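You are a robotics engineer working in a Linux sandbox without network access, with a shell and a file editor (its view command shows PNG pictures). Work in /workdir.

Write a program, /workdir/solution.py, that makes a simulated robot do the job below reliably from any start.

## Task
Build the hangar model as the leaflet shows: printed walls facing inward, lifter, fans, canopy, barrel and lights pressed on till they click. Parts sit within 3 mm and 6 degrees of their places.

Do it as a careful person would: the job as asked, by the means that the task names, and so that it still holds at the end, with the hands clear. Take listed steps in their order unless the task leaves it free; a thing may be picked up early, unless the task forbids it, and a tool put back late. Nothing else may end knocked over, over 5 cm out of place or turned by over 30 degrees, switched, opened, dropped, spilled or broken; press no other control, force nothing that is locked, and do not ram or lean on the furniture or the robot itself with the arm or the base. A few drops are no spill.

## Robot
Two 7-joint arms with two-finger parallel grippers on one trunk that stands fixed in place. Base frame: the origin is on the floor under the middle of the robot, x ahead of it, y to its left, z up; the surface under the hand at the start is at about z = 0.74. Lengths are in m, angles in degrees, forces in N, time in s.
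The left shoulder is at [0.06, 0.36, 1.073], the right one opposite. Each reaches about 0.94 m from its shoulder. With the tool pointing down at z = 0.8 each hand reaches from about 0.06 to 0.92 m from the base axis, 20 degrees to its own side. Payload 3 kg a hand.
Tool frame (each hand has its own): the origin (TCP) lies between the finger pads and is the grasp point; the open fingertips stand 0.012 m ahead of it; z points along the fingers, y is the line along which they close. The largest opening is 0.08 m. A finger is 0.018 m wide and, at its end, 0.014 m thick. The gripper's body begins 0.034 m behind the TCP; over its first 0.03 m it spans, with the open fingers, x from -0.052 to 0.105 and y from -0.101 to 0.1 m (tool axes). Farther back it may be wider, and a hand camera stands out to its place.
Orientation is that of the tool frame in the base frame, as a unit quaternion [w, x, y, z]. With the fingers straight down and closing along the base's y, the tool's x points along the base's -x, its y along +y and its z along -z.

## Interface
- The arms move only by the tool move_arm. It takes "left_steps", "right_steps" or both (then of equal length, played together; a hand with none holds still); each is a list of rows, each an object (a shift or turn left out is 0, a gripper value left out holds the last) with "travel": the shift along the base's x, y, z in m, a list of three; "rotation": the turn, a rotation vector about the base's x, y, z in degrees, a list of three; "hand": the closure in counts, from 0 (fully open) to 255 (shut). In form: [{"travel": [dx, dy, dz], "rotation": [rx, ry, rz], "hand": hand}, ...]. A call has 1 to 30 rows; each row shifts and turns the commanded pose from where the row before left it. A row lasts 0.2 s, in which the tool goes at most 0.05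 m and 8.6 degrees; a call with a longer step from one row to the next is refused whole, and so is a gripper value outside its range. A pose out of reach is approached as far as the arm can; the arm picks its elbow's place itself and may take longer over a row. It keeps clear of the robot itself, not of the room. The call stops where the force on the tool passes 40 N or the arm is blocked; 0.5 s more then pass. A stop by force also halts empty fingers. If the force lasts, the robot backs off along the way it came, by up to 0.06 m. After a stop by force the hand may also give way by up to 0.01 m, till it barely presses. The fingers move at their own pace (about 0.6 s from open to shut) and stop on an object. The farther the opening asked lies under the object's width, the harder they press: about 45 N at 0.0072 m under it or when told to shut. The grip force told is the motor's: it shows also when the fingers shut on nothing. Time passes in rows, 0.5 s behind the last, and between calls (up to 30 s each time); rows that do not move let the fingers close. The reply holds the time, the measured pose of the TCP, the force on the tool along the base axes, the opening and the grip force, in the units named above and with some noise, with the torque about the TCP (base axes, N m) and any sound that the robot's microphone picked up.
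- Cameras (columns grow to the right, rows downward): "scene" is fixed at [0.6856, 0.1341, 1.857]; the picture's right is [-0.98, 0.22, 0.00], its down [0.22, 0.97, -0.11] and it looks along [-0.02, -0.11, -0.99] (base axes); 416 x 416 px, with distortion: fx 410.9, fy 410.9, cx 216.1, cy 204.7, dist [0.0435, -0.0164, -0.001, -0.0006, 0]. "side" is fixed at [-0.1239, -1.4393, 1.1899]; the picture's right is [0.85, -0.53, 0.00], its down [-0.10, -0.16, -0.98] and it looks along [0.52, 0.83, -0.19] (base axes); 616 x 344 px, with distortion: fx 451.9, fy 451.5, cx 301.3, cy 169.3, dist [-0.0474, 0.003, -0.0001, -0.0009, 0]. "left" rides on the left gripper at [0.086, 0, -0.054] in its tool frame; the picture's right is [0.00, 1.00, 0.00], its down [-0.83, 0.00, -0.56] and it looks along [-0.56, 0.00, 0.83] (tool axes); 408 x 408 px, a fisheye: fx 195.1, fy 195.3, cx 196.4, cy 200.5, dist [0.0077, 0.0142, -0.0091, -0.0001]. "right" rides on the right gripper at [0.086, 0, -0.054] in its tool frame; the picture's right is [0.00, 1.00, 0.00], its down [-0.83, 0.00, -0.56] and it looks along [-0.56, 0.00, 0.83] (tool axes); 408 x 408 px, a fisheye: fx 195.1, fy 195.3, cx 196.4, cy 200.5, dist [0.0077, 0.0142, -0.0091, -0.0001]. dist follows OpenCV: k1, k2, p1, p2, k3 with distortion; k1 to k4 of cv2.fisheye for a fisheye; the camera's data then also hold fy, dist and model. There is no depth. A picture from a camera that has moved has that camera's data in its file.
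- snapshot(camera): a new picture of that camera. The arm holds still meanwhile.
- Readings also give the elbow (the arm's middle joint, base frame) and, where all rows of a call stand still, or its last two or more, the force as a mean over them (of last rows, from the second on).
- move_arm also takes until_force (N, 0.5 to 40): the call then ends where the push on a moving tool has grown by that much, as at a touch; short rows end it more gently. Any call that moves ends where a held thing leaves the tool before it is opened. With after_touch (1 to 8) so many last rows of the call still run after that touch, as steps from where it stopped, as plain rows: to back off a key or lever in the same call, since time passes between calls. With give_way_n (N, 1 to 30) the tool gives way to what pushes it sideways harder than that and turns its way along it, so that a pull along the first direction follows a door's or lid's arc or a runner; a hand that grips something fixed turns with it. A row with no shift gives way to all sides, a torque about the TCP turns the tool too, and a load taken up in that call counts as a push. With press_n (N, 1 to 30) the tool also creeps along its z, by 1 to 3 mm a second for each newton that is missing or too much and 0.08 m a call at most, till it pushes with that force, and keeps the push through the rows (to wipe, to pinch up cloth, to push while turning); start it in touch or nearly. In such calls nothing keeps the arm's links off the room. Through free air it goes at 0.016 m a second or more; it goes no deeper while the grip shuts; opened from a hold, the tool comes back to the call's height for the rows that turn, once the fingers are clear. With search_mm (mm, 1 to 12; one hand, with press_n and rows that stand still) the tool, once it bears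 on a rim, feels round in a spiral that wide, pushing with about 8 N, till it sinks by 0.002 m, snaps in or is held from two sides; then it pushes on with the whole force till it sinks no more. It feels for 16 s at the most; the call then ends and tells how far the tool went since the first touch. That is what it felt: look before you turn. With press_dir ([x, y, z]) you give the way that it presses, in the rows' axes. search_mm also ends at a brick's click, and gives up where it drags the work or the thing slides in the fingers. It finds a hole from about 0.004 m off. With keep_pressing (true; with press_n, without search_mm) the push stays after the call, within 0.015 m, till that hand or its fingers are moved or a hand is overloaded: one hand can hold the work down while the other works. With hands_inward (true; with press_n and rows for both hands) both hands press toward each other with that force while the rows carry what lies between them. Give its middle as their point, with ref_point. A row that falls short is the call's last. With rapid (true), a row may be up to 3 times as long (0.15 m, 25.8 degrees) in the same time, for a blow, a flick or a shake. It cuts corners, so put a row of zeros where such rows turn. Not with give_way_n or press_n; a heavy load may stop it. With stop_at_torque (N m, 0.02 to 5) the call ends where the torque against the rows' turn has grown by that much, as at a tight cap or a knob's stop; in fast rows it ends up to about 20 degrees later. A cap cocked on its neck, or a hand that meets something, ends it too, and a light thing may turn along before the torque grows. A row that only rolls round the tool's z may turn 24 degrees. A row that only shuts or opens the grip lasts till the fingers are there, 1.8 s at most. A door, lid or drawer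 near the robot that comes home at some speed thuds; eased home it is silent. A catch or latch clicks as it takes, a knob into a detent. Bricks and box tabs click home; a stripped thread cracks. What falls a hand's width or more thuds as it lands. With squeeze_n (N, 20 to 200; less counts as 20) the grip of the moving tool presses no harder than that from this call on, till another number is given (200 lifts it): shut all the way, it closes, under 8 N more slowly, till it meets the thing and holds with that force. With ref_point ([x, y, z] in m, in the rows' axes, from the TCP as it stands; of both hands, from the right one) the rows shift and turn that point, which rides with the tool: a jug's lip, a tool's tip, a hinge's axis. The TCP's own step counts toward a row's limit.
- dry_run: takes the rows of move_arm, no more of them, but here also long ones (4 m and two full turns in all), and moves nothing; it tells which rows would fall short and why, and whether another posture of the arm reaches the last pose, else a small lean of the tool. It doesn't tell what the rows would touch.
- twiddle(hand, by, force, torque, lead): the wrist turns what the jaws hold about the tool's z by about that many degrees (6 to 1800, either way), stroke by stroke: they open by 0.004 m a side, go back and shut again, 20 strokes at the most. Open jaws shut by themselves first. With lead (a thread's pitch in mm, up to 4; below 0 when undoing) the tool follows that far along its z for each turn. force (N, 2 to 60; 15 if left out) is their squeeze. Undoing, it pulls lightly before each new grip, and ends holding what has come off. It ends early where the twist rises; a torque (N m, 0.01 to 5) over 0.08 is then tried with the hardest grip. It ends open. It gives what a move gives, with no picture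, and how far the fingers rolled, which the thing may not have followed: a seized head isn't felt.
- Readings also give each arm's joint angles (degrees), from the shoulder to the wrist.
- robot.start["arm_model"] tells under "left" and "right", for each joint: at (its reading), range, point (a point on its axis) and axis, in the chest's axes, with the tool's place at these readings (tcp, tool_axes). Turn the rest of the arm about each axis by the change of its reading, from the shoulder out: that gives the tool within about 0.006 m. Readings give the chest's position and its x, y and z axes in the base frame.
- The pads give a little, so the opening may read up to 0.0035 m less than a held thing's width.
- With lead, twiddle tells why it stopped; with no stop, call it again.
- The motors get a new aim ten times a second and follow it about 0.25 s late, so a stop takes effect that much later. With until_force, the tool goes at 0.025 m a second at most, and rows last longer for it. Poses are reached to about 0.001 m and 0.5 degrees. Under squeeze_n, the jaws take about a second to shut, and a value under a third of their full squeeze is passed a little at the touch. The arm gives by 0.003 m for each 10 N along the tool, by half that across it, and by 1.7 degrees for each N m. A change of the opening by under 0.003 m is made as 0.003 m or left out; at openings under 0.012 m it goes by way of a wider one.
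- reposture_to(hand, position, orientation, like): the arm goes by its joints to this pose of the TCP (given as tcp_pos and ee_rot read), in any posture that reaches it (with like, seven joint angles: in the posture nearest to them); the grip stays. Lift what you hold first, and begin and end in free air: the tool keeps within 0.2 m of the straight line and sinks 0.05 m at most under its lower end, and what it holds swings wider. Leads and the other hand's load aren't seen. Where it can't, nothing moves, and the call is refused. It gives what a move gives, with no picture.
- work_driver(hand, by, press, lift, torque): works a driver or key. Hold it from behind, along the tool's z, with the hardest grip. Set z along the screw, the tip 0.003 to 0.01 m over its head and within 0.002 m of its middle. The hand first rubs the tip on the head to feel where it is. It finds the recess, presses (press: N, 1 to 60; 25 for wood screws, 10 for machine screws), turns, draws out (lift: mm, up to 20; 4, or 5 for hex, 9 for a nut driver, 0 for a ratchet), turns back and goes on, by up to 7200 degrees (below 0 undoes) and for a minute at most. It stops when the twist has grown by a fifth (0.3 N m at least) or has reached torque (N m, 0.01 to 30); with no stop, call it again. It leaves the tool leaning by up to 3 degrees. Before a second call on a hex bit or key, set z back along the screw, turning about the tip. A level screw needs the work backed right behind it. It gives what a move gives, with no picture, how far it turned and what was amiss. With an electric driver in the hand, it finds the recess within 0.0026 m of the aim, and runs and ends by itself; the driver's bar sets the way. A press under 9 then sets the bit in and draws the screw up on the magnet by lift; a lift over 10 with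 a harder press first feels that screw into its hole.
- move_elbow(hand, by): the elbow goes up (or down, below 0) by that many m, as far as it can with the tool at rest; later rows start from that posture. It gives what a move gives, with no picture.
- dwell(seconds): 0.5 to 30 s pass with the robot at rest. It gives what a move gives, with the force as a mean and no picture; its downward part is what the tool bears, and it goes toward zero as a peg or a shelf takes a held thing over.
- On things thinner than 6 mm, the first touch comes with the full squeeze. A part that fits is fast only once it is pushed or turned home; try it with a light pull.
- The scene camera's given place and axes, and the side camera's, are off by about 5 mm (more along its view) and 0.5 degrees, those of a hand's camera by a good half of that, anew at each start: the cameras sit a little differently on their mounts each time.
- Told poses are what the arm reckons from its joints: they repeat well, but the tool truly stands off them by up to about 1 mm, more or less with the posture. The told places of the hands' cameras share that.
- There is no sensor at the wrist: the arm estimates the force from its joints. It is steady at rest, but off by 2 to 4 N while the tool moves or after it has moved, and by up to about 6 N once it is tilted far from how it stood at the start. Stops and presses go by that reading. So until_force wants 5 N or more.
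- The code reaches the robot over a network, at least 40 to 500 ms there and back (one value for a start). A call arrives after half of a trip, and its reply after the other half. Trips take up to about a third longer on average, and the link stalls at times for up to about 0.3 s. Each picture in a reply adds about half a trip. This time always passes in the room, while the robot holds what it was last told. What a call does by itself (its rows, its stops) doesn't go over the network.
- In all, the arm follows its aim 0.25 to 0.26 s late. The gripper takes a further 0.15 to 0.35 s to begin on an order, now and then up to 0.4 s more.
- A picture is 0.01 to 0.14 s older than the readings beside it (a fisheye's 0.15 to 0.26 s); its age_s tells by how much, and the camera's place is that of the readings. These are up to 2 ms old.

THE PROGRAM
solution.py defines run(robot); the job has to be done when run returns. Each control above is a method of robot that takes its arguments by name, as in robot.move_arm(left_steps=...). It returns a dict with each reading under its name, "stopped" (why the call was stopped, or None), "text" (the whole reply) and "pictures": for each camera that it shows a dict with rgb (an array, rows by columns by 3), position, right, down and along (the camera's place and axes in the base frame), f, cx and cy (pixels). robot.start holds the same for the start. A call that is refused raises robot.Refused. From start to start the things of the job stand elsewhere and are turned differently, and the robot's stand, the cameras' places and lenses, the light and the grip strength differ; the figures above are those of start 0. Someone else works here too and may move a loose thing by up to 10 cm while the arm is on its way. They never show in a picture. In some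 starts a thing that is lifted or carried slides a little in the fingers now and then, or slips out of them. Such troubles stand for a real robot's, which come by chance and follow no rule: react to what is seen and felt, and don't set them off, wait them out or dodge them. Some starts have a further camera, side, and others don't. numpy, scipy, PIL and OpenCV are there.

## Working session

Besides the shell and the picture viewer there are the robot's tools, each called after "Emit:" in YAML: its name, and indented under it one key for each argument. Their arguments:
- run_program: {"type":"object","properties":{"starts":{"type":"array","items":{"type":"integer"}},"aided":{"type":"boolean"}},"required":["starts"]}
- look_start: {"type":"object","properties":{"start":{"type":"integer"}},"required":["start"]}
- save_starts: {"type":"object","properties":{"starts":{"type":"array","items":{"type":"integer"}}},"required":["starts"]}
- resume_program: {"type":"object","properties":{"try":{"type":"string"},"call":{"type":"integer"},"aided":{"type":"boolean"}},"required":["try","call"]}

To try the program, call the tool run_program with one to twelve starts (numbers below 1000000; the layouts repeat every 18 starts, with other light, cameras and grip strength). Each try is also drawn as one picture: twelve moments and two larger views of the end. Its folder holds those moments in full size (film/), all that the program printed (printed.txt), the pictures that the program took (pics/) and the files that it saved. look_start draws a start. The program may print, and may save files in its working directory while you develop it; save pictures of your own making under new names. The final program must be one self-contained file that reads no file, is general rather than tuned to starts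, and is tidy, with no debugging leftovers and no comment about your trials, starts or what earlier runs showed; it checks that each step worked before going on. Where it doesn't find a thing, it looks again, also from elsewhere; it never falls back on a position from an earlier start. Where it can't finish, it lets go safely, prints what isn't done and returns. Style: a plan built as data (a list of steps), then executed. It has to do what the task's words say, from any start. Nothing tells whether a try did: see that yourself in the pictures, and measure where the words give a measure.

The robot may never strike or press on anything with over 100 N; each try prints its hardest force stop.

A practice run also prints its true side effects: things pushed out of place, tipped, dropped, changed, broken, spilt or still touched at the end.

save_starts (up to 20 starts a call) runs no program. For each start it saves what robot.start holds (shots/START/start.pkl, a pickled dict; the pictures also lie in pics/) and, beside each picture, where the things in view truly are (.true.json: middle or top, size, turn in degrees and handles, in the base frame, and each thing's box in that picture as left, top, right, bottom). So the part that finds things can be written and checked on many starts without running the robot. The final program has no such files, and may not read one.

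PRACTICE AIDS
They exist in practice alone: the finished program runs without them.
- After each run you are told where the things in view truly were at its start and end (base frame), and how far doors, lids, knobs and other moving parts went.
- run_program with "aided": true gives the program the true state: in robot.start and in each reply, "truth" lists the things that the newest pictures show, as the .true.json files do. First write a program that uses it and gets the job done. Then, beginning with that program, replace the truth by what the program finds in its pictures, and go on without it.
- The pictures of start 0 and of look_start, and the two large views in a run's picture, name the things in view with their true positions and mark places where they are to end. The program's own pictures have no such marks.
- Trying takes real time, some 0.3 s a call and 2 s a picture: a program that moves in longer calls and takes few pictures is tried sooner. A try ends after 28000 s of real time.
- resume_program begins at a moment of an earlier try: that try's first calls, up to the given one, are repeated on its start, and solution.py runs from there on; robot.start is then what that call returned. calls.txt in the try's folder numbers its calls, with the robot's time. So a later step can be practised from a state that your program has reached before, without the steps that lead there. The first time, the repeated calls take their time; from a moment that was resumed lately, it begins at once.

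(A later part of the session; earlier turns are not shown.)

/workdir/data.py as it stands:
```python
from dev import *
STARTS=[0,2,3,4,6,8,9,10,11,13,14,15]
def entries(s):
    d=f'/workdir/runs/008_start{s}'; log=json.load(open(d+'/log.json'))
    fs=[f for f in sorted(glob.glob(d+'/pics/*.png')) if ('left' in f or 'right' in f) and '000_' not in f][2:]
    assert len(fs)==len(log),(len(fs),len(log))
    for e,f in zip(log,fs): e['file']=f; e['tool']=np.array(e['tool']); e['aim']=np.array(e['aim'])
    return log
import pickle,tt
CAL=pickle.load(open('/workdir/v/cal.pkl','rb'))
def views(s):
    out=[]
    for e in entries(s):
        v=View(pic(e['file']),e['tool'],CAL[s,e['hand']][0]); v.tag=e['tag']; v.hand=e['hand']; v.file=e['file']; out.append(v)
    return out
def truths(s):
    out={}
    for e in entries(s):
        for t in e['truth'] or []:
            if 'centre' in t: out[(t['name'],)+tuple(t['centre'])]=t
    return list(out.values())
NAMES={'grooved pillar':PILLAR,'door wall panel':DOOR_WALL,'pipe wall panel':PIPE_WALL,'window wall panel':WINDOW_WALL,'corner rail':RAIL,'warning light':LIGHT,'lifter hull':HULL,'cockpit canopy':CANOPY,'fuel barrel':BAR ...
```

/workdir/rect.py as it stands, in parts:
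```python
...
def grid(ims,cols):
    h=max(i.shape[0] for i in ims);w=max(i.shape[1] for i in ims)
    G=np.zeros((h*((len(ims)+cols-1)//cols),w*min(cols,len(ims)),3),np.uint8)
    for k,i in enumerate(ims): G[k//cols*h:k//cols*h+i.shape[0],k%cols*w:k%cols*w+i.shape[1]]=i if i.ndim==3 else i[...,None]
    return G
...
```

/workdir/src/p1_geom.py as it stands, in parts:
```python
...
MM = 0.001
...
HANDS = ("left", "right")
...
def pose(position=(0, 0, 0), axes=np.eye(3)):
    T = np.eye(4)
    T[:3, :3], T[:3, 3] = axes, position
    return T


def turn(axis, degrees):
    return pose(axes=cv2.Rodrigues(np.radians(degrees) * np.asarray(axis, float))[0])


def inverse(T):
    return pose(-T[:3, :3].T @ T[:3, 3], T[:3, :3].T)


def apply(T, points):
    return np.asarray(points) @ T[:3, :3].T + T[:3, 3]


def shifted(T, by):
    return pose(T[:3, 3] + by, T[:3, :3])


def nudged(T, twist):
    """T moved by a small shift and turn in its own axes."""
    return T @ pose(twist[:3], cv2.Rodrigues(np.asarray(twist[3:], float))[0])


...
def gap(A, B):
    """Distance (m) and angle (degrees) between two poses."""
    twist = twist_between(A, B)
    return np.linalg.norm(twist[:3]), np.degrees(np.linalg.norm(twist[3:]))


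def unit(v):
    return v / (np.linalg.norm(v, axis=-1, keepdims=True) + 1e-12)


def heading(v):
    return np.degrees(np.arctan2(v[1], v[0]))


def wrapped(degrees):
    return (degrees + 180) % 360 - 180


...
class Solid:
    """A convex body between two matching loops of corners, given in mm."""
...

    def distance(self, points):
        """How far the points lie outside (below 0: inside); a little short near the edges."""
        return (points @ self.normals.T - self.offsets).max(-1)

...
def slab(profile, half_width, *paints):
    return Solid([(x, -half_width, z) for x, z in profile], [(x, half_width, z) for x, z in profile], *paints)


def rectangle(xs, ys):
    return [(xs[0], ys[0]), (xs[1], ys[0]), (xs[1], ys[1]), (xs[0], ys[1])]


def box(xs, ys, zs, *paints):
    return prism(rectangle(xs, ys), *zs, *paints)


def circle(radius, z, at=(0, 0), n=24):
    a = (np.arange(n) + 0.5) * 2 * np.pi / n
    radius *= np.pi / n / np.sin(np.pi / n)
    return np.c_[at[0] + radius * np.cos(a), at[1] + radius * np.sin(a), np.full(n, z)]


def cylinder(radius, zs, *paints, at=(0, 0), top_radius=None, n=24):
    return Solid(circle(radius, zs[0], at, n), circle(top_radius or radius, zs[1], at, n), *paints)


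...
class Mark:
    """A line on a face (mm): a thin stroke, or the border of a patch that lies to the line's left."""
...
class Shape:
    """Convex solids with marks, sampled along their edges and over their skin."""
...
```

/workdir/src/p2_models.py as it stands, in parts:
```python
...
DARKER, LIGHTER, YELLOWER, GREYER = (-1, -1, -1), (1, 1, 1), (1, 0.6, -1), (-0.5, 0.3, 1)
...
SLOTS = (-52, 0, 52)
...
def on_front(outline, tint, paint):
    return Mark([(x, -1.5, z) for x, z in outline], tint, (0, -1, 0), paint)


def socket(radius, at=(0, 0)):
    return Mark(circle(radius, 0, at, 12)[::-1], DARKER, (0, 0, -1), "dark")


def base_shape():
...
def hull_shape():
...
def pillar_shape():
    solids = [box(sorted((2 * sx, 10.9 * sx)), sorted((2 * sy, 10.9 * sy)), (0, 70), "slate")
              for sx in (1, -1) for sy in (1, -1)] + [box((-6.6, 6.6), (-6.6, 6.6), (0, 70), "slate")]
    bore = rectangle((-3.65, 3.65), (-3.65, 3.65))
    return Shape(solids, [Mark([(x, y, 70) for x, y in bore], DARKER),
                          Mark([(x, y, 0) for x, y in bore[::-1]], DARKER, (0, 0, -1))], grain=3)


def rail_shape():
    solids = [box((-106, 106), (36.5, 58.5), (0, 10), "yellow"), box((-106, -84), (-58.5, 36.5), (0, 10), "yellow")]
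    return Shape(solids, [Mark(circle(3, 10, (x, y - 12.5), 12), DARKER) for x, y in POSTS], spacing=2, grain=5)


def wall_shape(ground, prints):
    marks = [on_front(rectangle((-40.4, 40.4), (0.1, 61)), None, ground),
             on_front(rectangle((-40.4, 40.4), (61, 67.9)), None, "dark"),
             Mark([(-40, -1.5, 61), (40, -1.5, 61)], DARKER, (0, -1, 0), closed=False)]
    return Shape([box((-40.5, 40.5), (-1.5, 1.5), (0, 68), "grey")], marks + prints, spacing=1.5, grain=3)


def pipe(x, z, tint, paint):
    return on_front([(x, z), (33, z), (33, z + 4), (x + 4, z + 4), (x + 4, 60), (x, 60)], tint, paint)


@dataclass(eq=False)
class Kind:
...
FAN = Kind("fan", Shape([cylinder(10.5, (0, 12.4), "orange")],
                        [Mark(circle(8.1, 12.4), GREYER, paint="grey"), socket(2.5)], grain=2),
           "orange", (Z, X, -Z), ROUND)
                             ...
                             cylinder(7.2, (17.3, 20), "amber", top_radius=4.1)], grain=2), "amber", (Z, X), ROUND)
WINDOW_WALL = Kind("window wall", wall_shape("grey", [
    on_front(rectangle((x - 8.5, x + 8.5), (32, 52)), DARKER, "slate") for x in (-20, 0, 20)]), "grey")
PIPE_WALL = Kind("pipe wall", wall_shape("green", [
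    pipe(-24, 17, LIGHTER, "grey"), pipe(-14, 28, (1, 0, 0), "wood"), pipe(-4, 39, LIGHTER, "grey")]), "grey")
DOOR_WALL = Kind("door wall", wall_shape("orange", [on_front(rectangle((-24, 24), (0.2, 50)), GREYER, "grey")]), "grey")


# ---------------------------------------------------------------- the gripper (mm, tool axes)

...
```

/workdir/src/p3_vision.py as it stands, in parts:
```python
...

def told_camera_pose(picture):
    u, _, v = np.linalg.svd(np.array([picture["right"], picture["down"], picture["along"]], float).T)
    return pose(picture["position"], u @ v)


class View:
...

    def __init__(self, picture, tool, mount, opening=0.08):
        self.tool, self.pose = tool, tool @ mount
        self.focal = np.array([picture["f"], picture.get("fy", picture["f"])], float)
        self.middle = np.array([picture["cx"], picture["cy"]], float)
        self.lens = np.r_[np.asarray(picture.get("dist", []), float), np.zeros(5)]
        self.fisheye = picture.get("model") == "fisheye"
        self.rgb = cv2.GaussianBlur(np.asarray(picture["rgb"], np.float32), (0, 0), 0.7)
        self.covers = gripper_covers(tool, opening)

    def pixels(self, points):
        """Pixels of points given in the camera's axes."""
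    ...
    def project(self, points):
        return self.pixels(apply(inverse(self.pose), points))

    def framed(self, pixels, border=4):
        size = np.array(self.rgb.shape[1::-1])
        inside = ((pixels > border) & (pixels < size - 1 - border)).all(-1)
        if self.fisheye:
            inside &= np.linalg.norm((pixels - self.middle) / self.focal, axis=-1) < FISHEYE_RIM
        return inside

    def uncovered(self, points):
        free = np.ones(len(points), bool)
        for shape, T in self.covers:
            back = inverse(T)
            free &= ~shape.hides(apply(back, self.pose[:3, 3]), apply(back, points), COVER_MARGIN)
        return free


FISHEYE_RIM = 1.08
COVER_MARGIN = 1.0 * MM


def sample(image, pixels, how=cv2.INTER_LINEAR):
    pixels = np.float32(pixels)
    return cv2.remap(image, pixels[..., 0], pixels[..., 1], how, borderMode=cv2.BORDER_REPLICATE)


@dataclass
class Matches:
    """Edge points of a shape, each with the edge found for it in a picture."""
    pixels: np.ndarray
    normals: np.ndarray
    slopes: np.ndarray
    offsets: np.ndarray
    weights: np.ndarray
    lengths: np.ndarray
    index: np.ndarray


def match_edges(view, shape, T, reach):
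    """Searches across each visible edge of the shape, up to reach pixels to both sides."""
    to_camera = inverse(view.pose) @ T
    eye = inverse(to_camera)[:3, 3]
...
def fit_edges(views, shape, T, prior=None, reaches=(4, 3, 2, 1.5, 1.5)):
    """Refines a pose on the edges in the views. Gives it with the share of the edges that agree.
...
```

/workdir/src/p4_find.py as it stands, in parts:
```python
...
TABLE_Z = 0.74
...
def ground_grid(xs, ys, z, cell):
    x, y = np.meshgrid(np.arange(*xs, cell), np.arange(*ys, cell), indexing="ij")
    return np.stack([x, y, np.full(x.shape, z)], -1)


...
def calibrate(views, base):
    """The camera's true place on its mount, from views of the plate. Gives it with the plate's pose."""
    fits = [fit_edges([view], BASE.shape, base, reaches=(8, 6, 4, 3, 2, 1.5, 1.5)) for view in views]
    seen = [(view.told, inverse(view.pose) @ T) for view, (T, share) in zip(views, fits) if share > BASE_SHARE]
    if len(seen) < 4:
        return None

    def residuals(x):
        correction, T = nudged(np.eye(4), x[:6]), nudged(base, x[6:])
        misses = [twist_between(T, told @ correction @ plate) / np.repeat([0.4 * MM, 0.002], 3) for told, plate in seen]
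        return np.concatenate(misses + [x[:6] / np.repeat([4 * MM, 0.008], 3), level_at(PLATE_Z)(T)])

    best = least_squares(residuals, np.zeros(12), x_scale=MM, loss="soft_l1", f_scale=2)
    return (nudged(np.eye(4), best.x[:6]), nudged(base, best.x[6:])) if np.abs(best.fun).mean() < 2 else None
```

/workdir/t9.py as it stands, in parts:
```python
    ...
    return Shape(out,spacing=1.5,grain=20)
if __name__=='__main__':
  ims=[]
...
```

View /workdir/v/a.png

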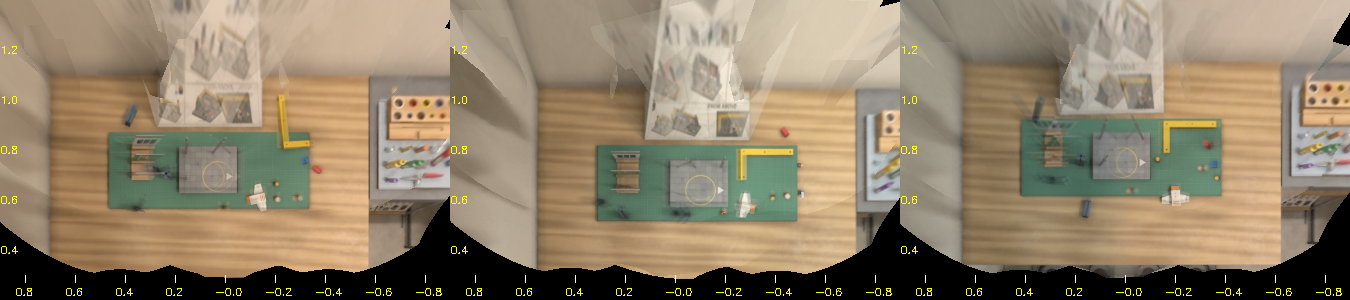

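```bash
cd /workdir
python3 - <<'E'
s=open('/workdir/src/p1_geom.py').read()
s=s.replace('''
    def distance(self, points):
        """How far''','''        self.outlines = [np.vstack([np.linspace(a, b, 1 + int(np.linalg.norm(b - a) / 0.02), endpoint=False)
                                    for a, b in zip(self.corners[face], self.corners[np.roll(face, -1)])])
                         for face in self.faces]

    def distance(self, points):
        """How far''')
s=s.replace('''def apply(T, points):
    return np.asarray(points) @ T[:3, :3].T + T[:3, 3]
''','''def apply(T, points):
    """Points moved by a pose, or by each of a stack of poses."""
    return np.asarray(points) @ T[..., :3, :3].swapaxes(-1, -2) + (T[:3, 3] if T.ndim == 2 else T[:, None, :3, 3])
''')
s=s.replace('''def nudged(T, twist):''','''def swung(T, vector, point):
    """T turned about a point by a rotation vector (radians, base axes)."""
    return pose(point, cv2.Rodrigues(np.asarray(vector, float))[0]) @ shifted(T, -point)


def swing_onto(a, b):
    """The rotation vector of the shortest turn that takes direction a to direction b."""
    axis = np.cross(a, b)
    return unit(axis if axis.any() else X) * np.arctan2(np.linalg.norm(axis), a @ b)


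def nudged(T, twist):''')
open('/workdir/src/p1_geom.py','w').write(s)

s=open('/workdir/src/p3_vision.py').read()
s=s.replace('''def told_camera_pose''','''# Mean and spread of log red/green, log blue/green and log brightness, with the plate's grey as the unit.
PAINTS = {
    "green": ((-0.40, -0.17, -0.30), (0.06, 0.04, 0.45)),
    "wood": ((0.22, -0.33, 0.10), (0.045, 0.06, 0.40)),
    "grey": ((0.00, 0.01, 0.05), (0.035, 0.04, 0.25)),
    "pale": ((0.05, -0.06, 0.10), (0.07, 0.08, 0.40)),
    "white": ((0.03, -0.04, 0.58), (0.06, 0.06, 0.25)),
    "dark": ((-0.03, -0.12, -0.95), (0.12, 0.10, 0.30)),
    "slate": ((-0.15, 0.09, -0.75), (0.08, 0.08, 0.40)),
    "blue": ((-0.50, 0.42, -0.35), (0.12, 0.10, 0.40)),
    "red": ((0.85, -0.17, -0.40), (0.17, 0.08, 0.40)),
    "orange": ((0.48, -0.60, -0.30), (0.10, 0.18, 0.40)),
    "amber": ((0.36, -1.00, 0.05), (0.07, 0.25, 0.30)),
    "yellow": ((0.20, -1.10, 0.10), (0.06, 0.20, 0.40)),
    "leaf": ((-0.35, -0.37, -0.70), (0.15, 0.07, 0.35)),
}
GROUNDS = ("green", "wood", "grey")


def told_camera_pose''')
s=s.replace('''    def __init__(self, picture, tool, mount, opening=0.08):
        self.tool, self.pose = tool, tool @ mount
''','''    def __init__(self, picture, tool, mount, opening=0.08, grey=100.0):
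        self.tool, self.pose, self.grey = tool, tool @ mount, grey
        self.likenesses = {}
''')
s=s.replace('''        return free

''','''        return free

    def mask(self, covers):
        """1 where neither the view's own covers nor these are in the picture."""
        mask = np.uint8(self.framed(np.indices(self.rgb.shape[1::-1]).T))
        mask = np.ascontiguousarray(mask)
        for shape, T in self.covers + covers:
            to_camera = inverse(self.pose) @ T
            for outline in (apply(to_camera, outline) for solid in shape.solids for outline in solid.outlines):
                if outline[:, 2].max() > 0:
                    cv2.fillPoly(mask, [np.int32(np.round(self.pixels(outline)))], 0)
        return np.float32(cv2.erode(mask, np.ones((3, 3))))

    def likeness(self, paint):
        if paint not in self.likenesses:
            mean, spread = np.float32(PAINTS[paint])
            tone = cv2.transform(np.log(self.rgb / np.float32(self.grey) + 0.1),
                                 np.float32([[1, -1, 0], [0, -1, 1], [1 / 3] * 3]))
            self.likenesses[paint] = (1 + (((tone - mean) / spread) ** 2).sum(-1) / 5) ** -4
        return self.likenesses[paint]

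    def evidence(self, paint):
        """A picture of how much each pixel speaks for (1) or against (-1) the paint."""
        own, rest = self.likeness(paint), sum(self.likeness(p) for p in GROUNDS if p != paint) + 0.01
        return (own - rest) / (own + rest)

''')
open('/workdir/src/p3_vision.py','w').write(s)

s=open('/workdir/src/p2_models.py').read()
s=s.replace('(0, 68), "grey")','(0, 68), "pale")').replace('GREYER, paint="grey"','GREYER, paint="pale"').replace('wall_shape("grey"','wall_shape("pale"').replace('wall_shape("green"','wall_shape("leaf"').replace('LIGHTER, "grey"','LIGHTER, "pale"').replace('GREYER, "grey")','GREYER, "pale")')
a=s.index('@dataclass(eq=False)'); b=s.index('# ---------------------------------------------------------------- the gripper')
s=s[:a]+'''def holder_shape():
    ridges = [box((-40, 40), sorted((y + 2 * s, y + 9 * s)), (6, 20), "wood") for y in SLOTS for s in (1, -1)]
    return Shape([box((-40, 40), (-70, 70), (0, 6), "wood")] + ridges, spacing=2, grain=6)


def leaflet_shape():
    profile = [(0, 0), (193, 0), (193, 265), (158, 265), (0, 8)]
    return Shape([Solid(*([(x, y, z) for y, z in profile] for x in (-212, 212)), "white")], spacing=8, grain=20)


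@dataclass(eq=False)
class Kind:
    """A sort of thing. Ups are its axes that can point up at rest; it looks the same fold times round its z."""
    name: str
    shape: Shape
    ups: tuple = (Z,)
    fold: int = 1


ROUND = 24
BASE = Kind("base", base_shape())
MAT = Kind("mat", Shape([box((-400, 400), (-150, 150), (-10, 0), "dark", "green")], spacing=8, grain=20))
LEAFLET = Kind("leaflet", leaflet_shape())
HOLDER = Kind("holder", holder_shape(), fold=2)
BARREL = Kind("barrel", Shape([cylinder(10.9, (0, 30), "red")], [socket(2.5)], grain=2), (Z, X, -Z), ROUND)
HULL = Kind("hull", hull_shape())
FAN = Kind("fan", Shape([cylinder(10.5, (0, 12.4), "orange")],
                        [Mark(circle(8.1, 12.4), GREYER, paint="pale"), socket(2.5)], grain=2), (Z, X, -Z), ROUND)
CANOPY = Kind("canopy", Shape([slab([(-12.8, 0), (12.8, 0), (12.8, 8), (3.3, 13.5), (-12.8, 13.5)], 10, "blue")],
                              [socket(2.5, (x, 0)) for x in (-6, 6)], grain=2), (Z, X, Y, -X, -Y, -Z))
PILLAR = Kind("pillar", pillar_shape(), (Z, X), 4)
RAIL = Kind("rail", rail_shape())
LIGHT = Kind("light", Shape([cylinder(8.1, (0, 13), "dark"), cylinder(7.2, (13, 17.3), "amber"),
                             cylinder(7.2, (17.3, 20), "amber", top_radius=4.1)], grain=2), (Z, X), ROUND)
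WINDOW_WALL = Kind("window wall", wall_shape("pale", [
    on_front(rectangle((x - 8.5, x + 8.5), (32, 52)), DARKER, "slate") for x in (-20, 0, 20)]))
PIPE_WALL = Kind("pipe wall", wall_shape("leaf", [
    pipe(-24, 17, LIGHTER, "pale"), pipe(-14, 28, (1, 0, 0), "wood"), pipe(-4, 39, LIGHTER, "pale")]))
DOOR_WALL = Kind("door wall", wall_shape("orange", [on_front(rectangle((-24, 24), (0.2, 50)), GREYER, "pale")]))
WALLS = (WINDOW_WALL, PIPE_WALL, DOOR_WALL)


'''+s[b:]
open('/workdir/src/p2_models.py','w').write(s)

s=open('/workdir/src/p4_find.py').read()
s=s.replace('seen = [(view.told, inverse','seen = [(view.pose, inverse')
s+='''

# ---------------------------------------------------------------- finding the parts

@dataclass(eq=False)
class Thing:
    kind: Kind
    pose: np.ndarray
    built: bool = False

    @property
    def centre(self):
        return apply(self.pose, self.kind.shape.centre)

    @property
    def cover(self):
        return self.kind.shape, self.pose


class Floor:
    """The table with the level slabs that lie on it."""

    def __init__(self, slabs):
        self.slabs = [(inverse(slab.pose), slab.kind.shape.solids[0].corners.max(0), slab.pose[2, 3]) for slab in slabs]

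    def height(self, points):
        z = np.full(points.shape[:-1], TABLE_Z)
        for back, half, top in self.slabs:
            local = np.abs(apply(back, points))
            z[(local[..., 0] < half[0]) & (local[..., 1] < half[1])] = top
        return z

    def lowered(self, points, poses):
        """The poses raised or lowered till the points just touch."""
        placed, poses = apply(poses, points), poses.copy()
        poses[..., 2, 3] += (self.height(placed) - placed[..., 2]).max(-1)
        return poses

    def settled(self, shape, T):
        """How the thing comes to rest from this pose: it leans where it lies across a step."""
        if np.ptp(self.height(apply(T, shape.edge))) == 0:
            return self.lowered(shape.edge, T)
        middle = np.average(shape.skin, 0, np.linalg.norm(shape.patch, axis=1))
        ways = [np.zeros(3)] + [turn(Z, a)[:3, 0] for a in range(0, 360, 30)]
        for step in [3 * MM] * 6 + [1 * MM] * 4:
            poses = np.array([swung(T, way * step / shape.radius, apply(T, middle)) for way in ways])
            poses = self.lowered(shape.edge, poses)
            T = poses[apply(poses, [middle])[:, 0, 2].argmin()]
        return T


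def resting(shape, T, slack=0.7 * MM):
    """A prior that keeps the height and, unless the thing leans, its tilt."""
    up, height = T[2, :3], apply(T, shape.centre)[2]
    play = 1 if np.abs(up).max() > 0.9999 else 8
    return lambda S: np.r_[apply(S, shape.centre)[2] - height, (S[:2, :3] @ up) * shape.radius * 4 / play] / slack


class Witness:
    """A view's evidence for the paints of a shape, with what is known to be something else left out."""

    def __init__(self, view, covers):
        self.view, self.mask, self.layers = view, view.mask(covers), {}

    def says(self, paint, pixels):
        if paint not in self.layers:
            self.layers[paint] = cv2.merge([self.view.evidence(paint) * self.mask, self.mask])
        return sample(self.layers[paint], pixels)


def ground_evidence(witnesses, paint, grid):
    total = 0
    for witness in witnesses:
        nearness = np.linalg.norm(grid - witness.view.pose[:3, 3], axis=-1, keepdims=True) ** -3
        total = total + nearness * witness.says(paint, witness.view.project(grid))
    return np.float32(total[..., 0] / (total[..., 1] + 1))


def paint_score(witnesses, shape, poses, count=None):
    """For each pose: the evidence summed over the shape's pixels, and the number of these pixels."""
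    chosen = np.random.default_rng(0).permutation(len(shape.skin))[:count]
    total = np.zeros((len(poses), 2))
    for paint in set(shape.paint[chosen]) - {None}:
        index = chosen[shape.paint[chosen] == paint]
        for witness in witnesses:
            to_camera = np.float32(inverse(witness.view.pose) @ poses)
            points = apply(to_camera, np.float32(shape.skin[index]))
            facing = -(np.float32(shape.patch[index]) @ to_camera[:, :3, :3].swapaxes(1, 2) * points).sum(-1)
            area = np.maximum(facing, 0) * (points ** 2).sum(-1) ** -1.5 * witness.view.focal.prod()
            total += (witness.says(paint, witness.view.pixels(points)) * area[..., None]).sum(1)
    return total.T * len(shape.skin) / len(chosen)


def spun(poses, angles, pivots, places):
    """Poses turned about upright lines through the pivots, which then go to the places."""
    moves = np.tile(np.eye(4), (len(angles), 1, 1))
    moves[:, :3, :3] = Rotation.from_rotvec(np.outer(angles, Z)).as_matrix()
    moves[:, :2, 3] = (places - (moves[:, :3, :3] @ pivots[..., None])[..., 0])[:, :2]
    return moves @ poses


def differs(kind, A, B):
    shape, angle = kind.shape, gap(A, B)[1]
    if A[:3, 2] @ B[:3, 2] > 0.9:
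        angle = abs(wrapped(angle * kind.fold)) / kind.fold
    return angle > 35 or np.linalg.norm(apply(A, shape.centre) - apply(B, shape.centre)) > 0.015


def distinct(kind, poses, scores, count):
    kept = []
    for k in np.argsort(-scores)[:400]:
        if scores[k] > 0 and len(kept) < count and all(differs(kind, poses[k], T) for T in kept):
            kept.append(poses[k])
    return kept


def guesses(kind, up, witnesses, floor, grid, count, rng):
    """Poses with this axis up that fit the paints, drawn at random from where the paints show and then improved."""
    shape = kind.shape
    rest = swung(np.eye(4), swing_onto(up, Z), shape.centre)
    rest[2, 3] -= apply(rest, shape.corners)[:, 2].min()
    skin, upward = apply(rest, shape.skin), unit(shape.patch) @ up > 0.5
    middle = apply(rest, shape.centre) * (1, 1, 0)
    foot = apply(inverse(rest), [middle] if shape.radius < 0.05 else apply(rest, shape.corners) * (1, 1, 0))
    drawn = []
    for paint in sorted(set(shape.paint[upward]) - {"dark"}):
        points = skin[upward & (shape.paint == paint)]
        cells = np.dstack([grid[..., :2], floor.height(grid) + 0.9 * points[:, 2].mean()])
        shown = np.maximum(ground_evidence(witnesses, paint, cells) + 0.3, 0) ** 2
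        odds = np.float64(shown / (cv2.GaussianBlur(shown, (0, 0), 5) + 0.05)).ravel() + 1e-9
        places = rng.choice(cells.reshape(-1, 3), 150 * count, p=odds / odds.sum())
        drawn.append(spun(rest, rng.uniform(0, 2 * np.pi, len(places)), rng.choice(points, len(places)), places))
    poses = floor.lowered(foot, np.concatenate(drawn))
    score, area = paint_score(witnesses, shape, poses, 80)
    poses = np.array(distinct(kind, poses, score + 0.5 * area, count))
    for step in (6, 6, 4, 3, 2, 1.2, 0.8) * (len(poses) > 0):
        tries = np.repeat(poses, 24, 0)
        noise = rng.normal(0, step * MM, (len(tries), 3)) * (np.arange(len(tries)) % 24 > 0)[:, None]
        pivots = apply(tries, [shape.centre])[:, 0]
        tries = floor.lowered(foot, spun(tries, 2 * noise[:, 2] / shape.radius, pivots, pivots + noise))
        scores = paint_score(witnesses, shape, tries, 200)[0].reshape(-1, 24)
        poses = tries[24 * np.arange(len(poses)) + scores.argmax(1)]
    return list(poses)


@dataclass
class Sighting:
    pose: np.ndarray
    paint: float
    edges: float
    merit: float


def sightings(kind, witnesses, floor, grid, count=1):
    """Up to count things of the kind on the grid. Each is a list of readings of its pose, the likeliest first."""
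    shape, rng, found = kind.shape, np.random.default_rng(1), []
    poses = [T for up in kind.ups for T in guesses(kind, up, witnesses, floor, grid, 3 + 3 * count, rng)]
    if not poses:
        return []
    poses = np.array(poses)
    score, area = paint_score(witnesses, shape, poses)
    centres, left = apply(poses, [shape.centre])[:, 0], score > 0
    while left.any() and len(found) < count + 1:
        best = np.where(left, score / np.sqrt(area + 1), 0).argmax()
        rivals = left & (np.linalg.norm((centres - centres[best])[:, :2], axis=1) < max(0.02, 0.7 * shape.radius))
        left &= ~rivals
        sizes = [paint_score([witness], shape, poses[[best]], 200)[1, 0] for witness in witnesses]
        near = [witnesses[k] for k in np.argsort(sizes)[::-1][:4]]
        order = [k for k in np.argsort(-score) if rivals[k] and score[k] > 0.6 * score[best]]
        found.append(judged(kind, near, [floor.settled(shape, poses[k]) for k in order[:12]]))
    return sorted(found, key=lambda readings: -readings[0].paint - readings[0].edges)[:count]


def judged(kind, witnesses, poses):
    """Fits each pose to the edges and sorts the results by how well they explain the pictures."""
    views = [witness.view for witness in witnesses]
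    poses, shares = zip(*(fit_edges(views, kind.shape, T, resting(kind.shape, T), (3, 2, 1.5)) for T in poses))
    score, area = paint_score(witnesses, kind.shape, np.array(poses))
    readings = [Sighting(T, s / (a + 1), share, s / (area.max() + 1) + share)
                for T, s, a, share in zip(poses, score, area, shares)]
    return sorted(readings, key=lambda reading: -reading.merit)
'''
open('/workdir/src/p4_find.py','w').write(s)
E
cat > t13.py <<'E'
from data import *
import time
def greys(s,vs):
    B=CAL[s,'right'][1]; P=apply(B,BASE.shape.skin[BASE.shape.paint=='grey'])
    for h in HANDS:
        g=np.median(np.vstack([sample(v.rgb,v.project(P)[None])[0][v.framed(v.project(P))&v.uncovered(P)] for v in vs if v.hand==h and v.tag=='cal']),0)
        for v in vs:
            if v.hand==h: v.grey=g
def setup(s):
    vs=views(s); greys(s,vs); B=CAL[s,'right'][1]
    base=Thing(BASE,B); mat=Thing(MAT,shifted(B,(0,0,.75-B[2,3]))); H=pose(np.r_[B[:2,3]+(.035,.275),.75],B[:3,:3])
    cov=[(LEAFLET.shape,mat.pose@pose((0,.172,-.01))),(HOLDER.shape,H)]+[(DOOR_WALL.shape,H@pose((0,y*MM,.006))) for y in SLOTS]
    return vs,base,mat,cov
def err(kind,T,tr):
    c=apply(T,kind.shape.centre); t=min([t for t in tr if NAMES.get(t['name']) is kind],key=lambda t:np.linalg.norm(c-t['centre']))
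    return np.linalg.norm((c-t['centre'])[:2])/MM, np.degrees(np.arccos(np.clip(T[2,2],-1,1)))-t['tilt'], wrapped((heading(T[:3,0])-t['yaw'])*kind.fold)/kind.fold*(kind.fold<5 and (t['tilt']<45 or kind is CANOPY)),t
if __name__=='__main__':
  for s in map(int,sys.argv[1:]):
    vs,base,mat,cov=setup(s); tr=truths(s); fl=Floor([mat,base]); bx,by=base.pose[:2,3]
    sv=[v for v in vs if v.tag=='survey']; g=ground_grid((bx-.3,bx+.37),(by-.62,by+.62),0,.004); cov.append(base.cover)
    t0=time.time(); line=[]
    for kind,n in ((RAIL,1),(HULL,1),(BARREL,1),(CANOPY,1),(PILLAR,4),(LIGHT,2),(FAN,2)):
        F=sightings(kind,[Witness(v,cov) for v in sv],fl,g,n)
        if len(F)<n: line.append(kind.name+' MISSING')
        for r in F:
            d,ti,ya,t=err(kind,r[0].pose,tr); cov.append((kind.shape,r[0].pose))
            line.append('%s %.2f/%.2f'%(kind.name[:3],r[0].paint,r[0].edges)+(' !![%.0fmm t%.0f(%d) y%.0f]'%(d,ti,t['tilt'],ya) if d>3 or abs(ti)>8 or abs(ya)>8 else ''))
    print(s,'%.0fs'%(time.time()-t0),'; '.join(line).replace('0.','.'),flush=True)
E
export OMP_NUM_THREADS=1 OPENBLAS_NUM_THREADS=1; (python3 t13.py 0 2 3 4 6 8 & python3 t13.py 9 10 11 13 14 15; wait)
```

```text
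9 10s rai .79/.48; hul .67/.64; bar .74/.65; can .50/.75; pil .85/.71; pil .83/.70; pil .80/.64; pil .72/.59; lig .63/.31 !![123mm t90(0) y-0]; lig .23/.61; fan .16/.61; fan .11/.59
0 11s rai .86/.82; hul .68/.75; bar .73/.80; can .66/.83; pillar MISSING; pil .75/.60; pil .68/.65; pil .69/.63; lig .46/.78; lig .42/.81; fan .23/.62; fan .19/.66
10 8s rai .84/.70; hul .60/.71; bar .70/.75; canopy MISSING; pil .85/.56; pil .81/.53; pil .70/.55; pil .77/.31 !![1mm t0(0) y30]; lig .35/.75; lig .37/.21 !![690mm t90(0) y0]; fan .30/.63; fan .16/.64
2 10s rai .85/.82; hul .64/.71; bar .78/.85 !![0mm t-43(111) y-0]; can .69/.88; pil .78/.60; pil .70/.36 !![2mm t0(0) y-24]; pil .50/.54; pil .53/.29 !![2mm t0(0) y23]; lig .40/.76; lig .41/.75; fan .19/.57; fan .12/.55
11 10s rai .78/.80; hul .62/.76; bar .71/.74; can .49/.76; pil .76/.67; pil .75/.63; pil .71/.52; pil .62/.48; lig .38/.72; lig .20/.70; fan .20/.55; fan .18/.53
3 9s rai .85/.73; hul .65/.66; bar .40/.67 !![0mm t-180(180) y-0]; canopy MISSING; pil .73/.51; pil .79/.44; pil .60/.58; pil .52/.49; lig .32/.71; lig .31/.72; fan .20/.52; fan .12/.56
13 10s rai .59/.34 !![151mm t3(0) y95]; hul .67/.75; bar .69/.79; can .72/.81; pil .77/.47; pil .52/.56; pil .63/.29 !![2mm t0(0) y30]; pil .41/.34 !![2mm t0(0) y-30]; lig .40/.76; lig .38/.74; fan .23/.63; fan .14/.54
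4 10s rai .87/.68; hul .67/.68; bar .62/.72; can .35/.73; pil .70/.58; pil .68/.59; pil .53/.56; pil .57/.27 !![3mm t0(0) y-31]; lig .30/.73; lig .51/.31 !![661mm t90(0) y-0]; fan .68/.60; fan .20/.48
14 11s rai .77/.83; hul .62/.73; bar .74/.79; can .46/.76; pil .75/.56; pil .59/.71; pil .67/.58; pil .55/.64; lig .38/.77; lig .49/.41 !![57mm t0(90) y-0]; fan .68/.62; fan .15/.65
6 10s rai .83/.57; hul .64/.70; bar .75/.81; can .78/.76; pillar MISSING; pil .81/.60; pil .78/.61; pil .74/.51; lig .35/.75; lig .65/.43 !![211mm t90(0) y0]; fan .22/.54; fan .12/.51
15 9s rai .82/.84; hul .58/.76; bar .70/.55 !![1mm t22(68) y-0]; can -.18/.34 !![13mm t59(31) y17]; pil .80/.67; pil .81/.63; pil .74/.60; pil .55/.69; lig .43/.77; lig .32/.81; fan .16/.71; fan .18/.66
8 9s rai .87/.69; hul .72/.70; bar .73/.73; can .50/.33 !![1mm t47(30) y41]; pil .75/.67; pil .77/.61; pil .61/.59; pil .66/.37 !![2mm t5(0) y17]; lig .32/.70; lig .46/.24 !![717mm t90(0) y-0]; fan .22/.60; fan .40/.16 !![527mm t90(0) y0]
```

```bash
cd /workdir; cat > t14.py <<'E'
from t13 import *
def crop(v,P,w,n=200,img=None):
    P=np.array(P,float);a=unit(P-v.pose[:3,3]); r=-v.pose[:3,0]; r=unit(r-a*(r@a)); d=np.cross(a,r)
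    u,q=np.meshgrid(np.linspace(-w/2,w/2,n),np.linspace(-w/2,w/2,n)); px=v.project(P+u[...,None]*r+q[...,None]*d)
    if img is not None: return np.uint8(np.clip(sample(img,px)*127+128,0,255))
    return gam(np.clip(sample(v.rgb,px,cv2.INTER_CUBIC),0,255)[:,:,::-1]).copy()
def nearest(vs,c,n): 
    c=np.array(c); return sorted([v for v in vs if v.framed(v.project(c),15) and v.uncovered(c[None])[0]],key=lambda v:np.linalg.norm(v.pose[:3,3]-c))[:n]
if __name__=='__main__':
  ims=[]
  for s,name,p,w in ((3,'canopy','blue',.06),(10,'canopy','blue',.06),(15,'canopy','blue',.06),(8,'canopy','blue',.06),(3,'barrel','red',.06),(2,'barrel','red',.06),(14,'light','amber',.05),(8,'fan','orange',.05),(0,'pillar','slate',.16),(4,'fan','orange',.05)):
    vs,base,mat,cov=setup(s); ts=[t for t in truths(s) if name in t['name']]; t=max(ts,key=lambda t:t['tilt']-t['centre'][2]) if s else min(ts,key=lambda t:abs(t['centre'][1]-.267))
    v=nearest([v for v in vs if v.tag=='survey'],t['centre'],1)[0]; W=Witness(v,cov)
    ims+=[crop(v,t['centre'],w),crop(v,t['centre'],w,img=v.evidence(p)*W.mask)]+[crop(v,t['centre'],w) for v in nearest(vs,t['centre'],2)]
    cv2.putText(ims[-4],f"{s} {name} T{t['tilt']}",(2,12),0,.45,(0,255,255))
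  cv2.imwrite('v/a.png',grid(ims,8))
E
python3 t14.py
```

```text
(no output)
```

View /workdir/v/a.png

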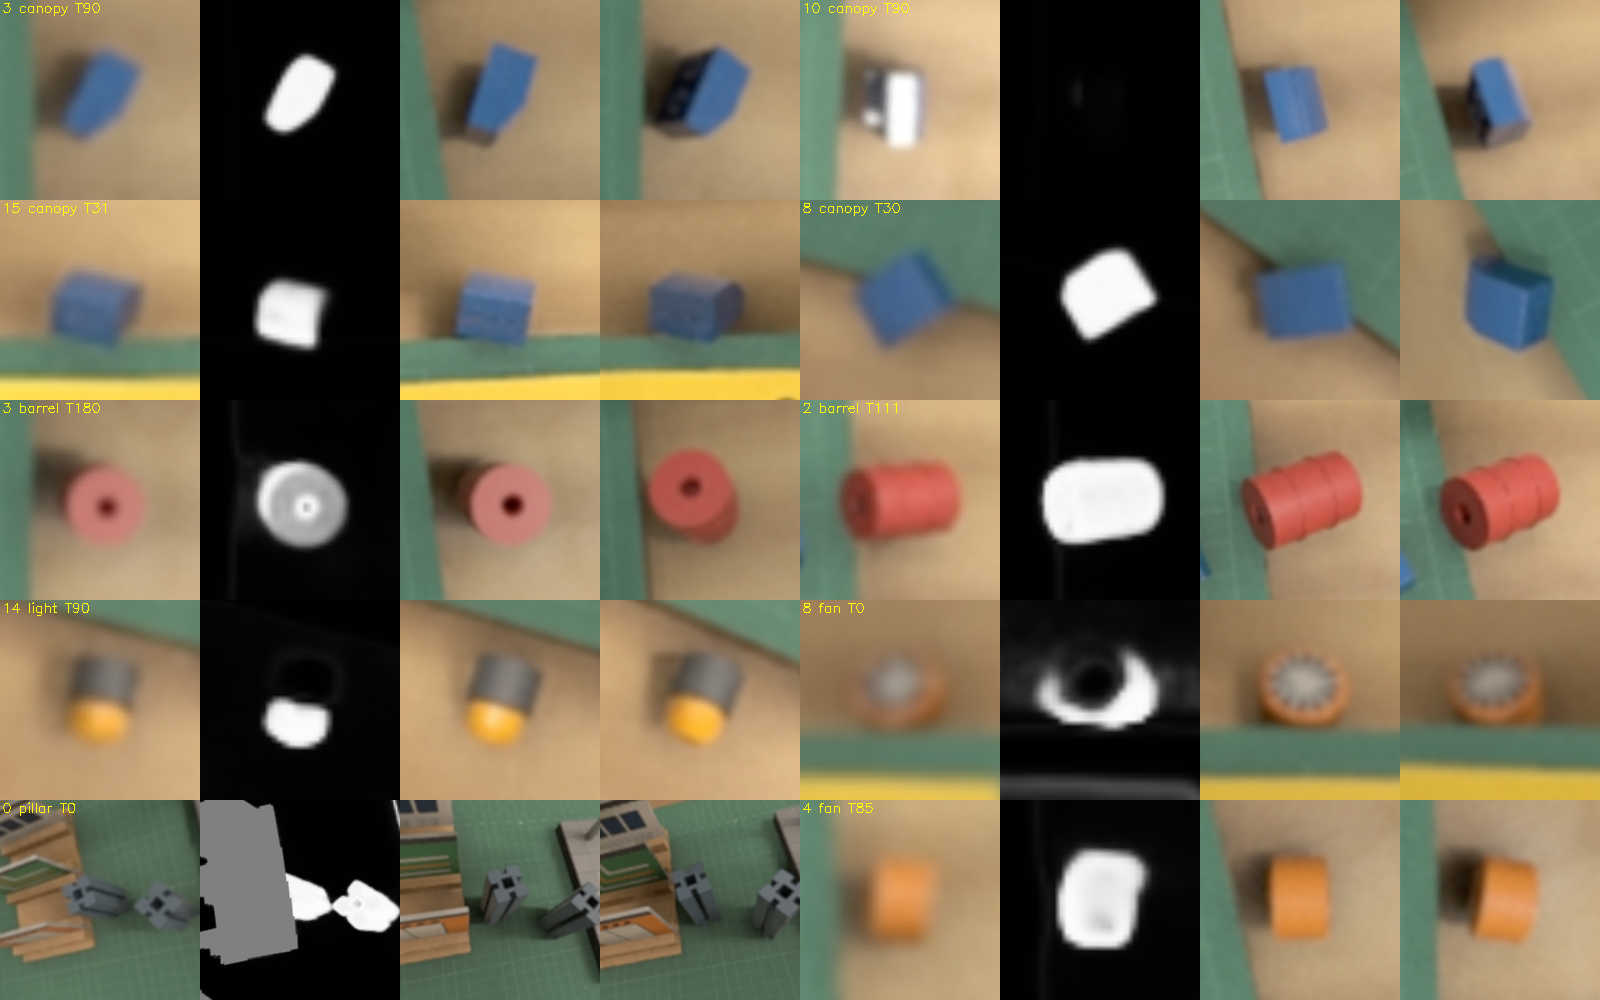

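```bash
cd /workdir; cat > t15.py <<'E'
from t14 import *
ims=[]
for s in (3,15):
    vs,base,mat,cov=setup(s); t=[t for t in truths(s) if 'canopy' in t['name']][0]; fl=Floor([mat,base]); bx,by=base.pose[:2,3]
    sv=[v for v in vs if v.tag=='survey']; g=ground_grid((bx-.3,bx+.37),(by-.62,by+.62),0,.004); cov.append(base.cover)
    Ws=[Witness(v,cov) for v in sv]; print(t)
    for up in (Z,Y):
        P=guesses(CANOPY,up,Ws,fl,g,6,np.random.default_rng(1))
        if P: print(apply(np.array(P),[CANOPY.shape.centre])[:2,0],paint_score(Ws,CANOPY.shape,np.array(P))[:,:2])
    T=pose(np.array(t['centre'])-(0,0,.007))
    print([paint_score([w],CANOPY.shape,T[None]).ravel().round() for w in Ws])
    ims+=[crop(v,t['centre'],.08,120) for v in sv]
cv2.imwrite('v/a.png',grid(ims,8))
E
python3 t15.py
```

```text
{'name': 'cockpit canopy', 'centre': [0.708, -0.46, 0.75], 'size': [0.026, 0.02, 0.014], 'yaw': 153.0, 'tilt': 90, 'foot_top_z': [0.74, 0.76]}
[[ 0.711  -0.4646  0.7468]
 [ 0.7123 -0.4647  0.7468]] [[-168.6981 -172.4204]
 [ 698.2236  699.1444]]
[[ 0.7093 -0.4587  0.75  ]
 [ 0.7075 -0.4591  0.75  ]] [[-34.8012 -35.3563]
 [569.9067 565.7638]]
[array([0., 0.]), array([0., 0.]), array([0., 0.]), array([-35.,  39.]), array([-38., 131.]), array([  8., 293.]), array([-13., 116.]), array([-61.,  88.])]
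{'name': 'cockpit canopy', 'centre': [0.824, -0.383, 0.753], 'size': [0.026, 0.02, 0.014], 'yaw': -17.0, 'tilt': 31, 'foot_top_z': [0.74, 0.766]}
[[ 0.8231 -0.3792  0.7468]
 [ 0.8211 -0.3829  0.7468]] [[-213.6287 -161.2791]
 [ 661.2719  611.1248]]
[[ 0.819  -0.3808  0.75  ]
 [ 0.8196 -0.3809  0.75  ]] [[-133.5255 -128.7654]
 [ 598.1137  582.6743]]
[array([0., 0.]), array([0., 0.]), array([-32.,  52.]), array([-10.,  15.]), array([-25.,  78.]), array([  7., 235.]), array([-42., 162.]), array([-35.,  73.])]
```

```bash
cd /workdir; python3 - <<'E'
s=open('/workdir/src/p3_vision.py').read()
s=s.replace('"blue": ((-0.50, 0.42, -0.35), (0.12, 0.10, 0.40))','"blue": ((-0.45, 0.40, -0.30), (0.15, 0.11, 0.40))')
s=s.replace('"red": ((0.85, -0.17, -0.40), (0.17, 0.08, 0.40))','"red": ((0.75, -0.16, -0.30), (0.20, 0.08, 0.45))')
s=s.replace('"dark": ((-0.03, -0.12, -0.95), (0.12, 0.10, 0.30))','"dark": ((-0.02, -0.10, -0.90), (0.11, 0.09, 0.35))')
s=s.replace('''        own, rest = self.likeness(paint), sum(self.likeness(p) for p in GROUNDS if p != paint) + 0.01
        return (own - rest) / (own + rest)
''','''        own, ground = self.likeness(paint), sum(self.likeness(p) for p in GROUNDS if p != paint)
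        return np.minimum((own - ground - 0.004) / (own + ground + 0.02), 0.3 if paint == "dark" else 1)
''')
open('/workdir/src/p3_vision.py','w').write(s)
s=open('/workdir/src/p2_models.py').read()
s=s.replace('''                              [socket(2.5, (x, 0)) for x in (-6, 6)], grain=2), (Z, X, Y, -X, -Y, -Z))''','''                              [Mark([(x, y, 0) for x, y in rectangle((-13, 13), (10, -10))], None, (0, 0, -1), "dark")],
                              grain=2), (Z, X, Y, -X, -Y, -Z))''')
open('/workdir/src/p2_models.py','w').write(s)
s=open('/workdir/src/p4_find.py').read()
a=s.index('def sightings'); 
s=s[:a]+'''def sightings(kind, witnesses, floor, grid, count=1):
    """Up to count things of the kind on the grid. Each is a list of readings of its pose, the likeliest first."""
    shape, rng, found = kind.shape, np.random.default_rng(1), []
    poses = np.array([T for up in kind.ups for T in guesses(kind, up, witnesses, floor, grid, 6 + 4 * count, rng)])
    if not len(poses):
        return []
    score, area = paint_score(witnesses, shape, poses)
    centres, left = apply(poses, [shape.centre])[:, 0], score > 0
    while left.any() and len(found) < count + 2:
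        best = np.where(left, score / (area + 50), 0).argmax()
        rivals = left & (np.linalg.norm((centres - centres[best])[:, :2], axis=1) < max(0.02, 0.7 * shape.radius))
        left &= ~rivals
        sizes = [paint_score([witness], shape, poses[[best]], 200)[1, 0] for witness in witnesses]
        near = [witnesses[k] for k in np.argsort(sizes)[::-1][:3]]
        kept = distinct(kind, poses, np.where(rivals, score - 0.5 * score[rivals].max(), 0), 12)
        found.append(judged(kind, near, [floor.settled(shape, T) for T in kept]))
    return sorted(found, key=lambda readings: -readings[0].paint - 2 * readings[0].edges)[:count]


def judged(kind, witnesses, poses):
    """Fits each pose to the edges and sorts the results by how well they explain the pictures."""
    shape, views = kind.shape, [witness.view for witness in witnesses]
    if kind is PILLAR:
        poses = [T @ turn(Z, a) for T in poses for a in (range(0, 90, 15) if T[2, 2] > 0.9 else [0])]
    fits = [fit_edges(views, shape, T, resting(shape, T), (4, 3, 2, 1.5)) for T in poses]
    if kind.fold == ROUND:
        T = max(fits, key=lambda fit: fit[1])[0]
        T = swung(T, np.pi * T[:3, 0], apply(T, shape.centre))
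        fits.append(fit_edges(views, shape, T, resting(shape, T), (2, 1.5)))
    score, area = paint_score(witnesses, shape, np.array([T for T, _ in fits]))
    readings = [Sighting(T, s / (a + 1), share, 0.5 * s / (area.max() + 1) + share)
                for (T, share), s, a in zip(fits, score, area)]
    return sorted(readings, key=lambda reading: -reading.merit)
'''
open('/workdir/src/p4_find.py','w').write(s)
E
export OMP_NUM_THREADS=1 OPENBLAS_NUM_THREADS=1; (python3 t13.py 0 2 3 4 6 8 & python3 t13.py 9 10 11 13 14 15; wait)
```

```text
Traceback (most recent call last):
  File "/workdir/t13.py", line 23, in <module>
    F=sightings(kind,[Witness(v,cov) for v in sv],fl,g,n)
  File "/workdir/src/p4_find.py", line 217, in sightings
    poses = np.array([T for up in kind.ups for T in guesses(kind, up, witnesses, floor, grid, 6 + 4 * count, rng)])
                                                    ~~~~~~~^^^^^^^^^^^^^^^^^^^^^^^^^^^^^^^^^^^^^^^^^^^^^^^^^^^^^^
  File "/workdir/src/p4_find.py", line 193, in guesses
    poses = floor.lowered(foot, np.concatenate(drawn))
                                ~~~~~~~~~~~~~~^^^^^^^
ValueError: need at least one array to concatenate
Traceback (most recent call last):
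  File "/workdir/t13.py", line 23, in <module>
    F=sightings(kind,[Witness(v,cov) for v in sv],fl,g,n)
  File "/workdir/src/p4_find.py", line 217, in sightings
    poses = np.array([T for up in kind.ups for T in guesses(kind, up, witnesses, floor, grid, 6 + 4 * count, rng)])
                                                    ~~~~~~~^^^^^^^^^^^^^^^^^^^^^^^^^^^^^^^^^^^^^^^^^^^^^^^^^^^^^^
  File "/workdir/src/p4_find.py", line 193, in guesses
    poses = floor.lowered(foot, np.concatenate(drawn))
                                ~~~~~~~~~~~~~~^^^^^^^
ValueError: need at least one array to concatenate
```

```bash
cd /workdir; python3 - <<'E'
s=open('/workdir/src/p4_find.py').read()
s=s.replace('''    skin, upward = apply(rest, shape.skin), unit(shape.patch) @ up > 0.5
''','''    skin, facing = apply(rest, shape.skin), np.where(shape.paint == "dark", -1, unit(shape.patch) @ up)
    upward = facing > facing.max() - 0.5
''').replace('sorted(set(shape.paint[upward]) - {"dark"})','sorted(set(shape.paint[upward]))')
open('/workdir/src/p4_find.py','w').write(s)
E
export OMP_NUM_THREADS=1 OPENBLAS_NUM_THREADS=1; (python3 t13.py 0 2 3 4 6 8 & python3 t13.py 9 10 11 13 14 15; wait)
```

```text
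9 15s rai .90/.70; hul .71/.67; bar .83/.68; can .72/.75; pil .84/.72; pil .84/.71; pil .84/.67; pil .72/.57; lig .30/.67; lig .01/.65; fan .30/.61; fan .26/.58
0 15s rai .87/.82; hul .74/.79; bar .81/.81; can .80/.83; pil .82/.65; pil .75/.64; pil .72/.65; pil .59/.50; lig .46/.82; lig .40/.79; fan .30/.67; fan .31/.60
2 14s rai .88/.82; hul .67/.75; bar .85/.89 !![0mm t-43(111) y-0]; can .78/.88; pil .81/.67; pil .76/.69; pil .68/.63; pil .57/.58; lig .39/.77; lig .34/.73; fan .29/.57; fan .19/.21 !![745mm t90(0) y0]
10 15s rai .88/.69; hul .66/.71; bar .80/.78; can .17/.37 !![792mm t-0(90) y-115]; pil .83/.62; pil .83/.60; pil .81/.53; pil .71/.55; lig .41/.77; lig .18/.27 !![667mm t180(0) y0]; fan .39/.61; fan .30/.64
3 14s rai .87/.73; hul .71/.69; bar .67/.72 !![0mm t-180(180) y-0]; can .43/.68; pil .78/.50; pil .64/.57; pil .85/.45; pil .63/.51; lig .37/.75; lig .39/.71; fan .25/.55; fan .31/.52
11 14s rai .80/.81; hul .65/.78; bar .83/.74; can .66/.79; pil .76/.68; pil .77/.63; pil .74/.51; pil .68/.50; lig .41/.70; lig .21/.69; fan .33/.51; fan .31/.51
13 14s rai .81/.76; hul .69/.75; bar .81/.81; can .82/.81; pil .56/.62; pil .76/.46; pil .77/.45; pil .56/.45; lig .42/.76; lig .38/.75; fan .35/.64; fan .27/.54
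4 14s rai .90/.68; hul .70/.68; bar .79/.74; can .59/.76; pil .73/.62; pil .78/.59; pil .72/.54; pil .59/.56; lig .38/.72; lig .10/.47 !![82mm t-90(90) y0]; fan .33/.47; fan .03/.20 !![438mm t0(0) y0]
6 13s rai .86/.58; hul .73/.70; bar .86/.82; can .88/.77; pil .83/.65; pil .82/.64; pil .79/.54; pil .61/.60; lig .38/.76; lig .28/.73; fan .34/.54; fan .29/.51
14 14s rai .80/.83; hul .67/.74; bar .83/.79; can .69/.77; pil .60/.71; pil .71/.62; pil .76/.56; pil .61/.64; lig .35/.79; lig .13/.57; fan .72/.61; fan .27/.67
8 13s rai .35/.37 !![98mm t0(0) y-180]; hul .75/.70; bar .86/.71; can .74/.79; pil .79/.66; pil .77/.67; pil .65/.59; pil .66/.57; lig .36/.71; lig .35/.69; fan .32/.60; fan .06/.37 !![5mm t0(0) y-0]
15 13s rai .85/.85; hul .60/.76; bar .81/.60 !![1mm t22(68) y-0]; can .35/.56 !![5mm t106(31) y17]; pil .80/.70; pil .80/.63; pil .80/.63; pil .59/.69; lig .37/.82; lig .30/.80; fan .26/.68; fan .30/.64
```

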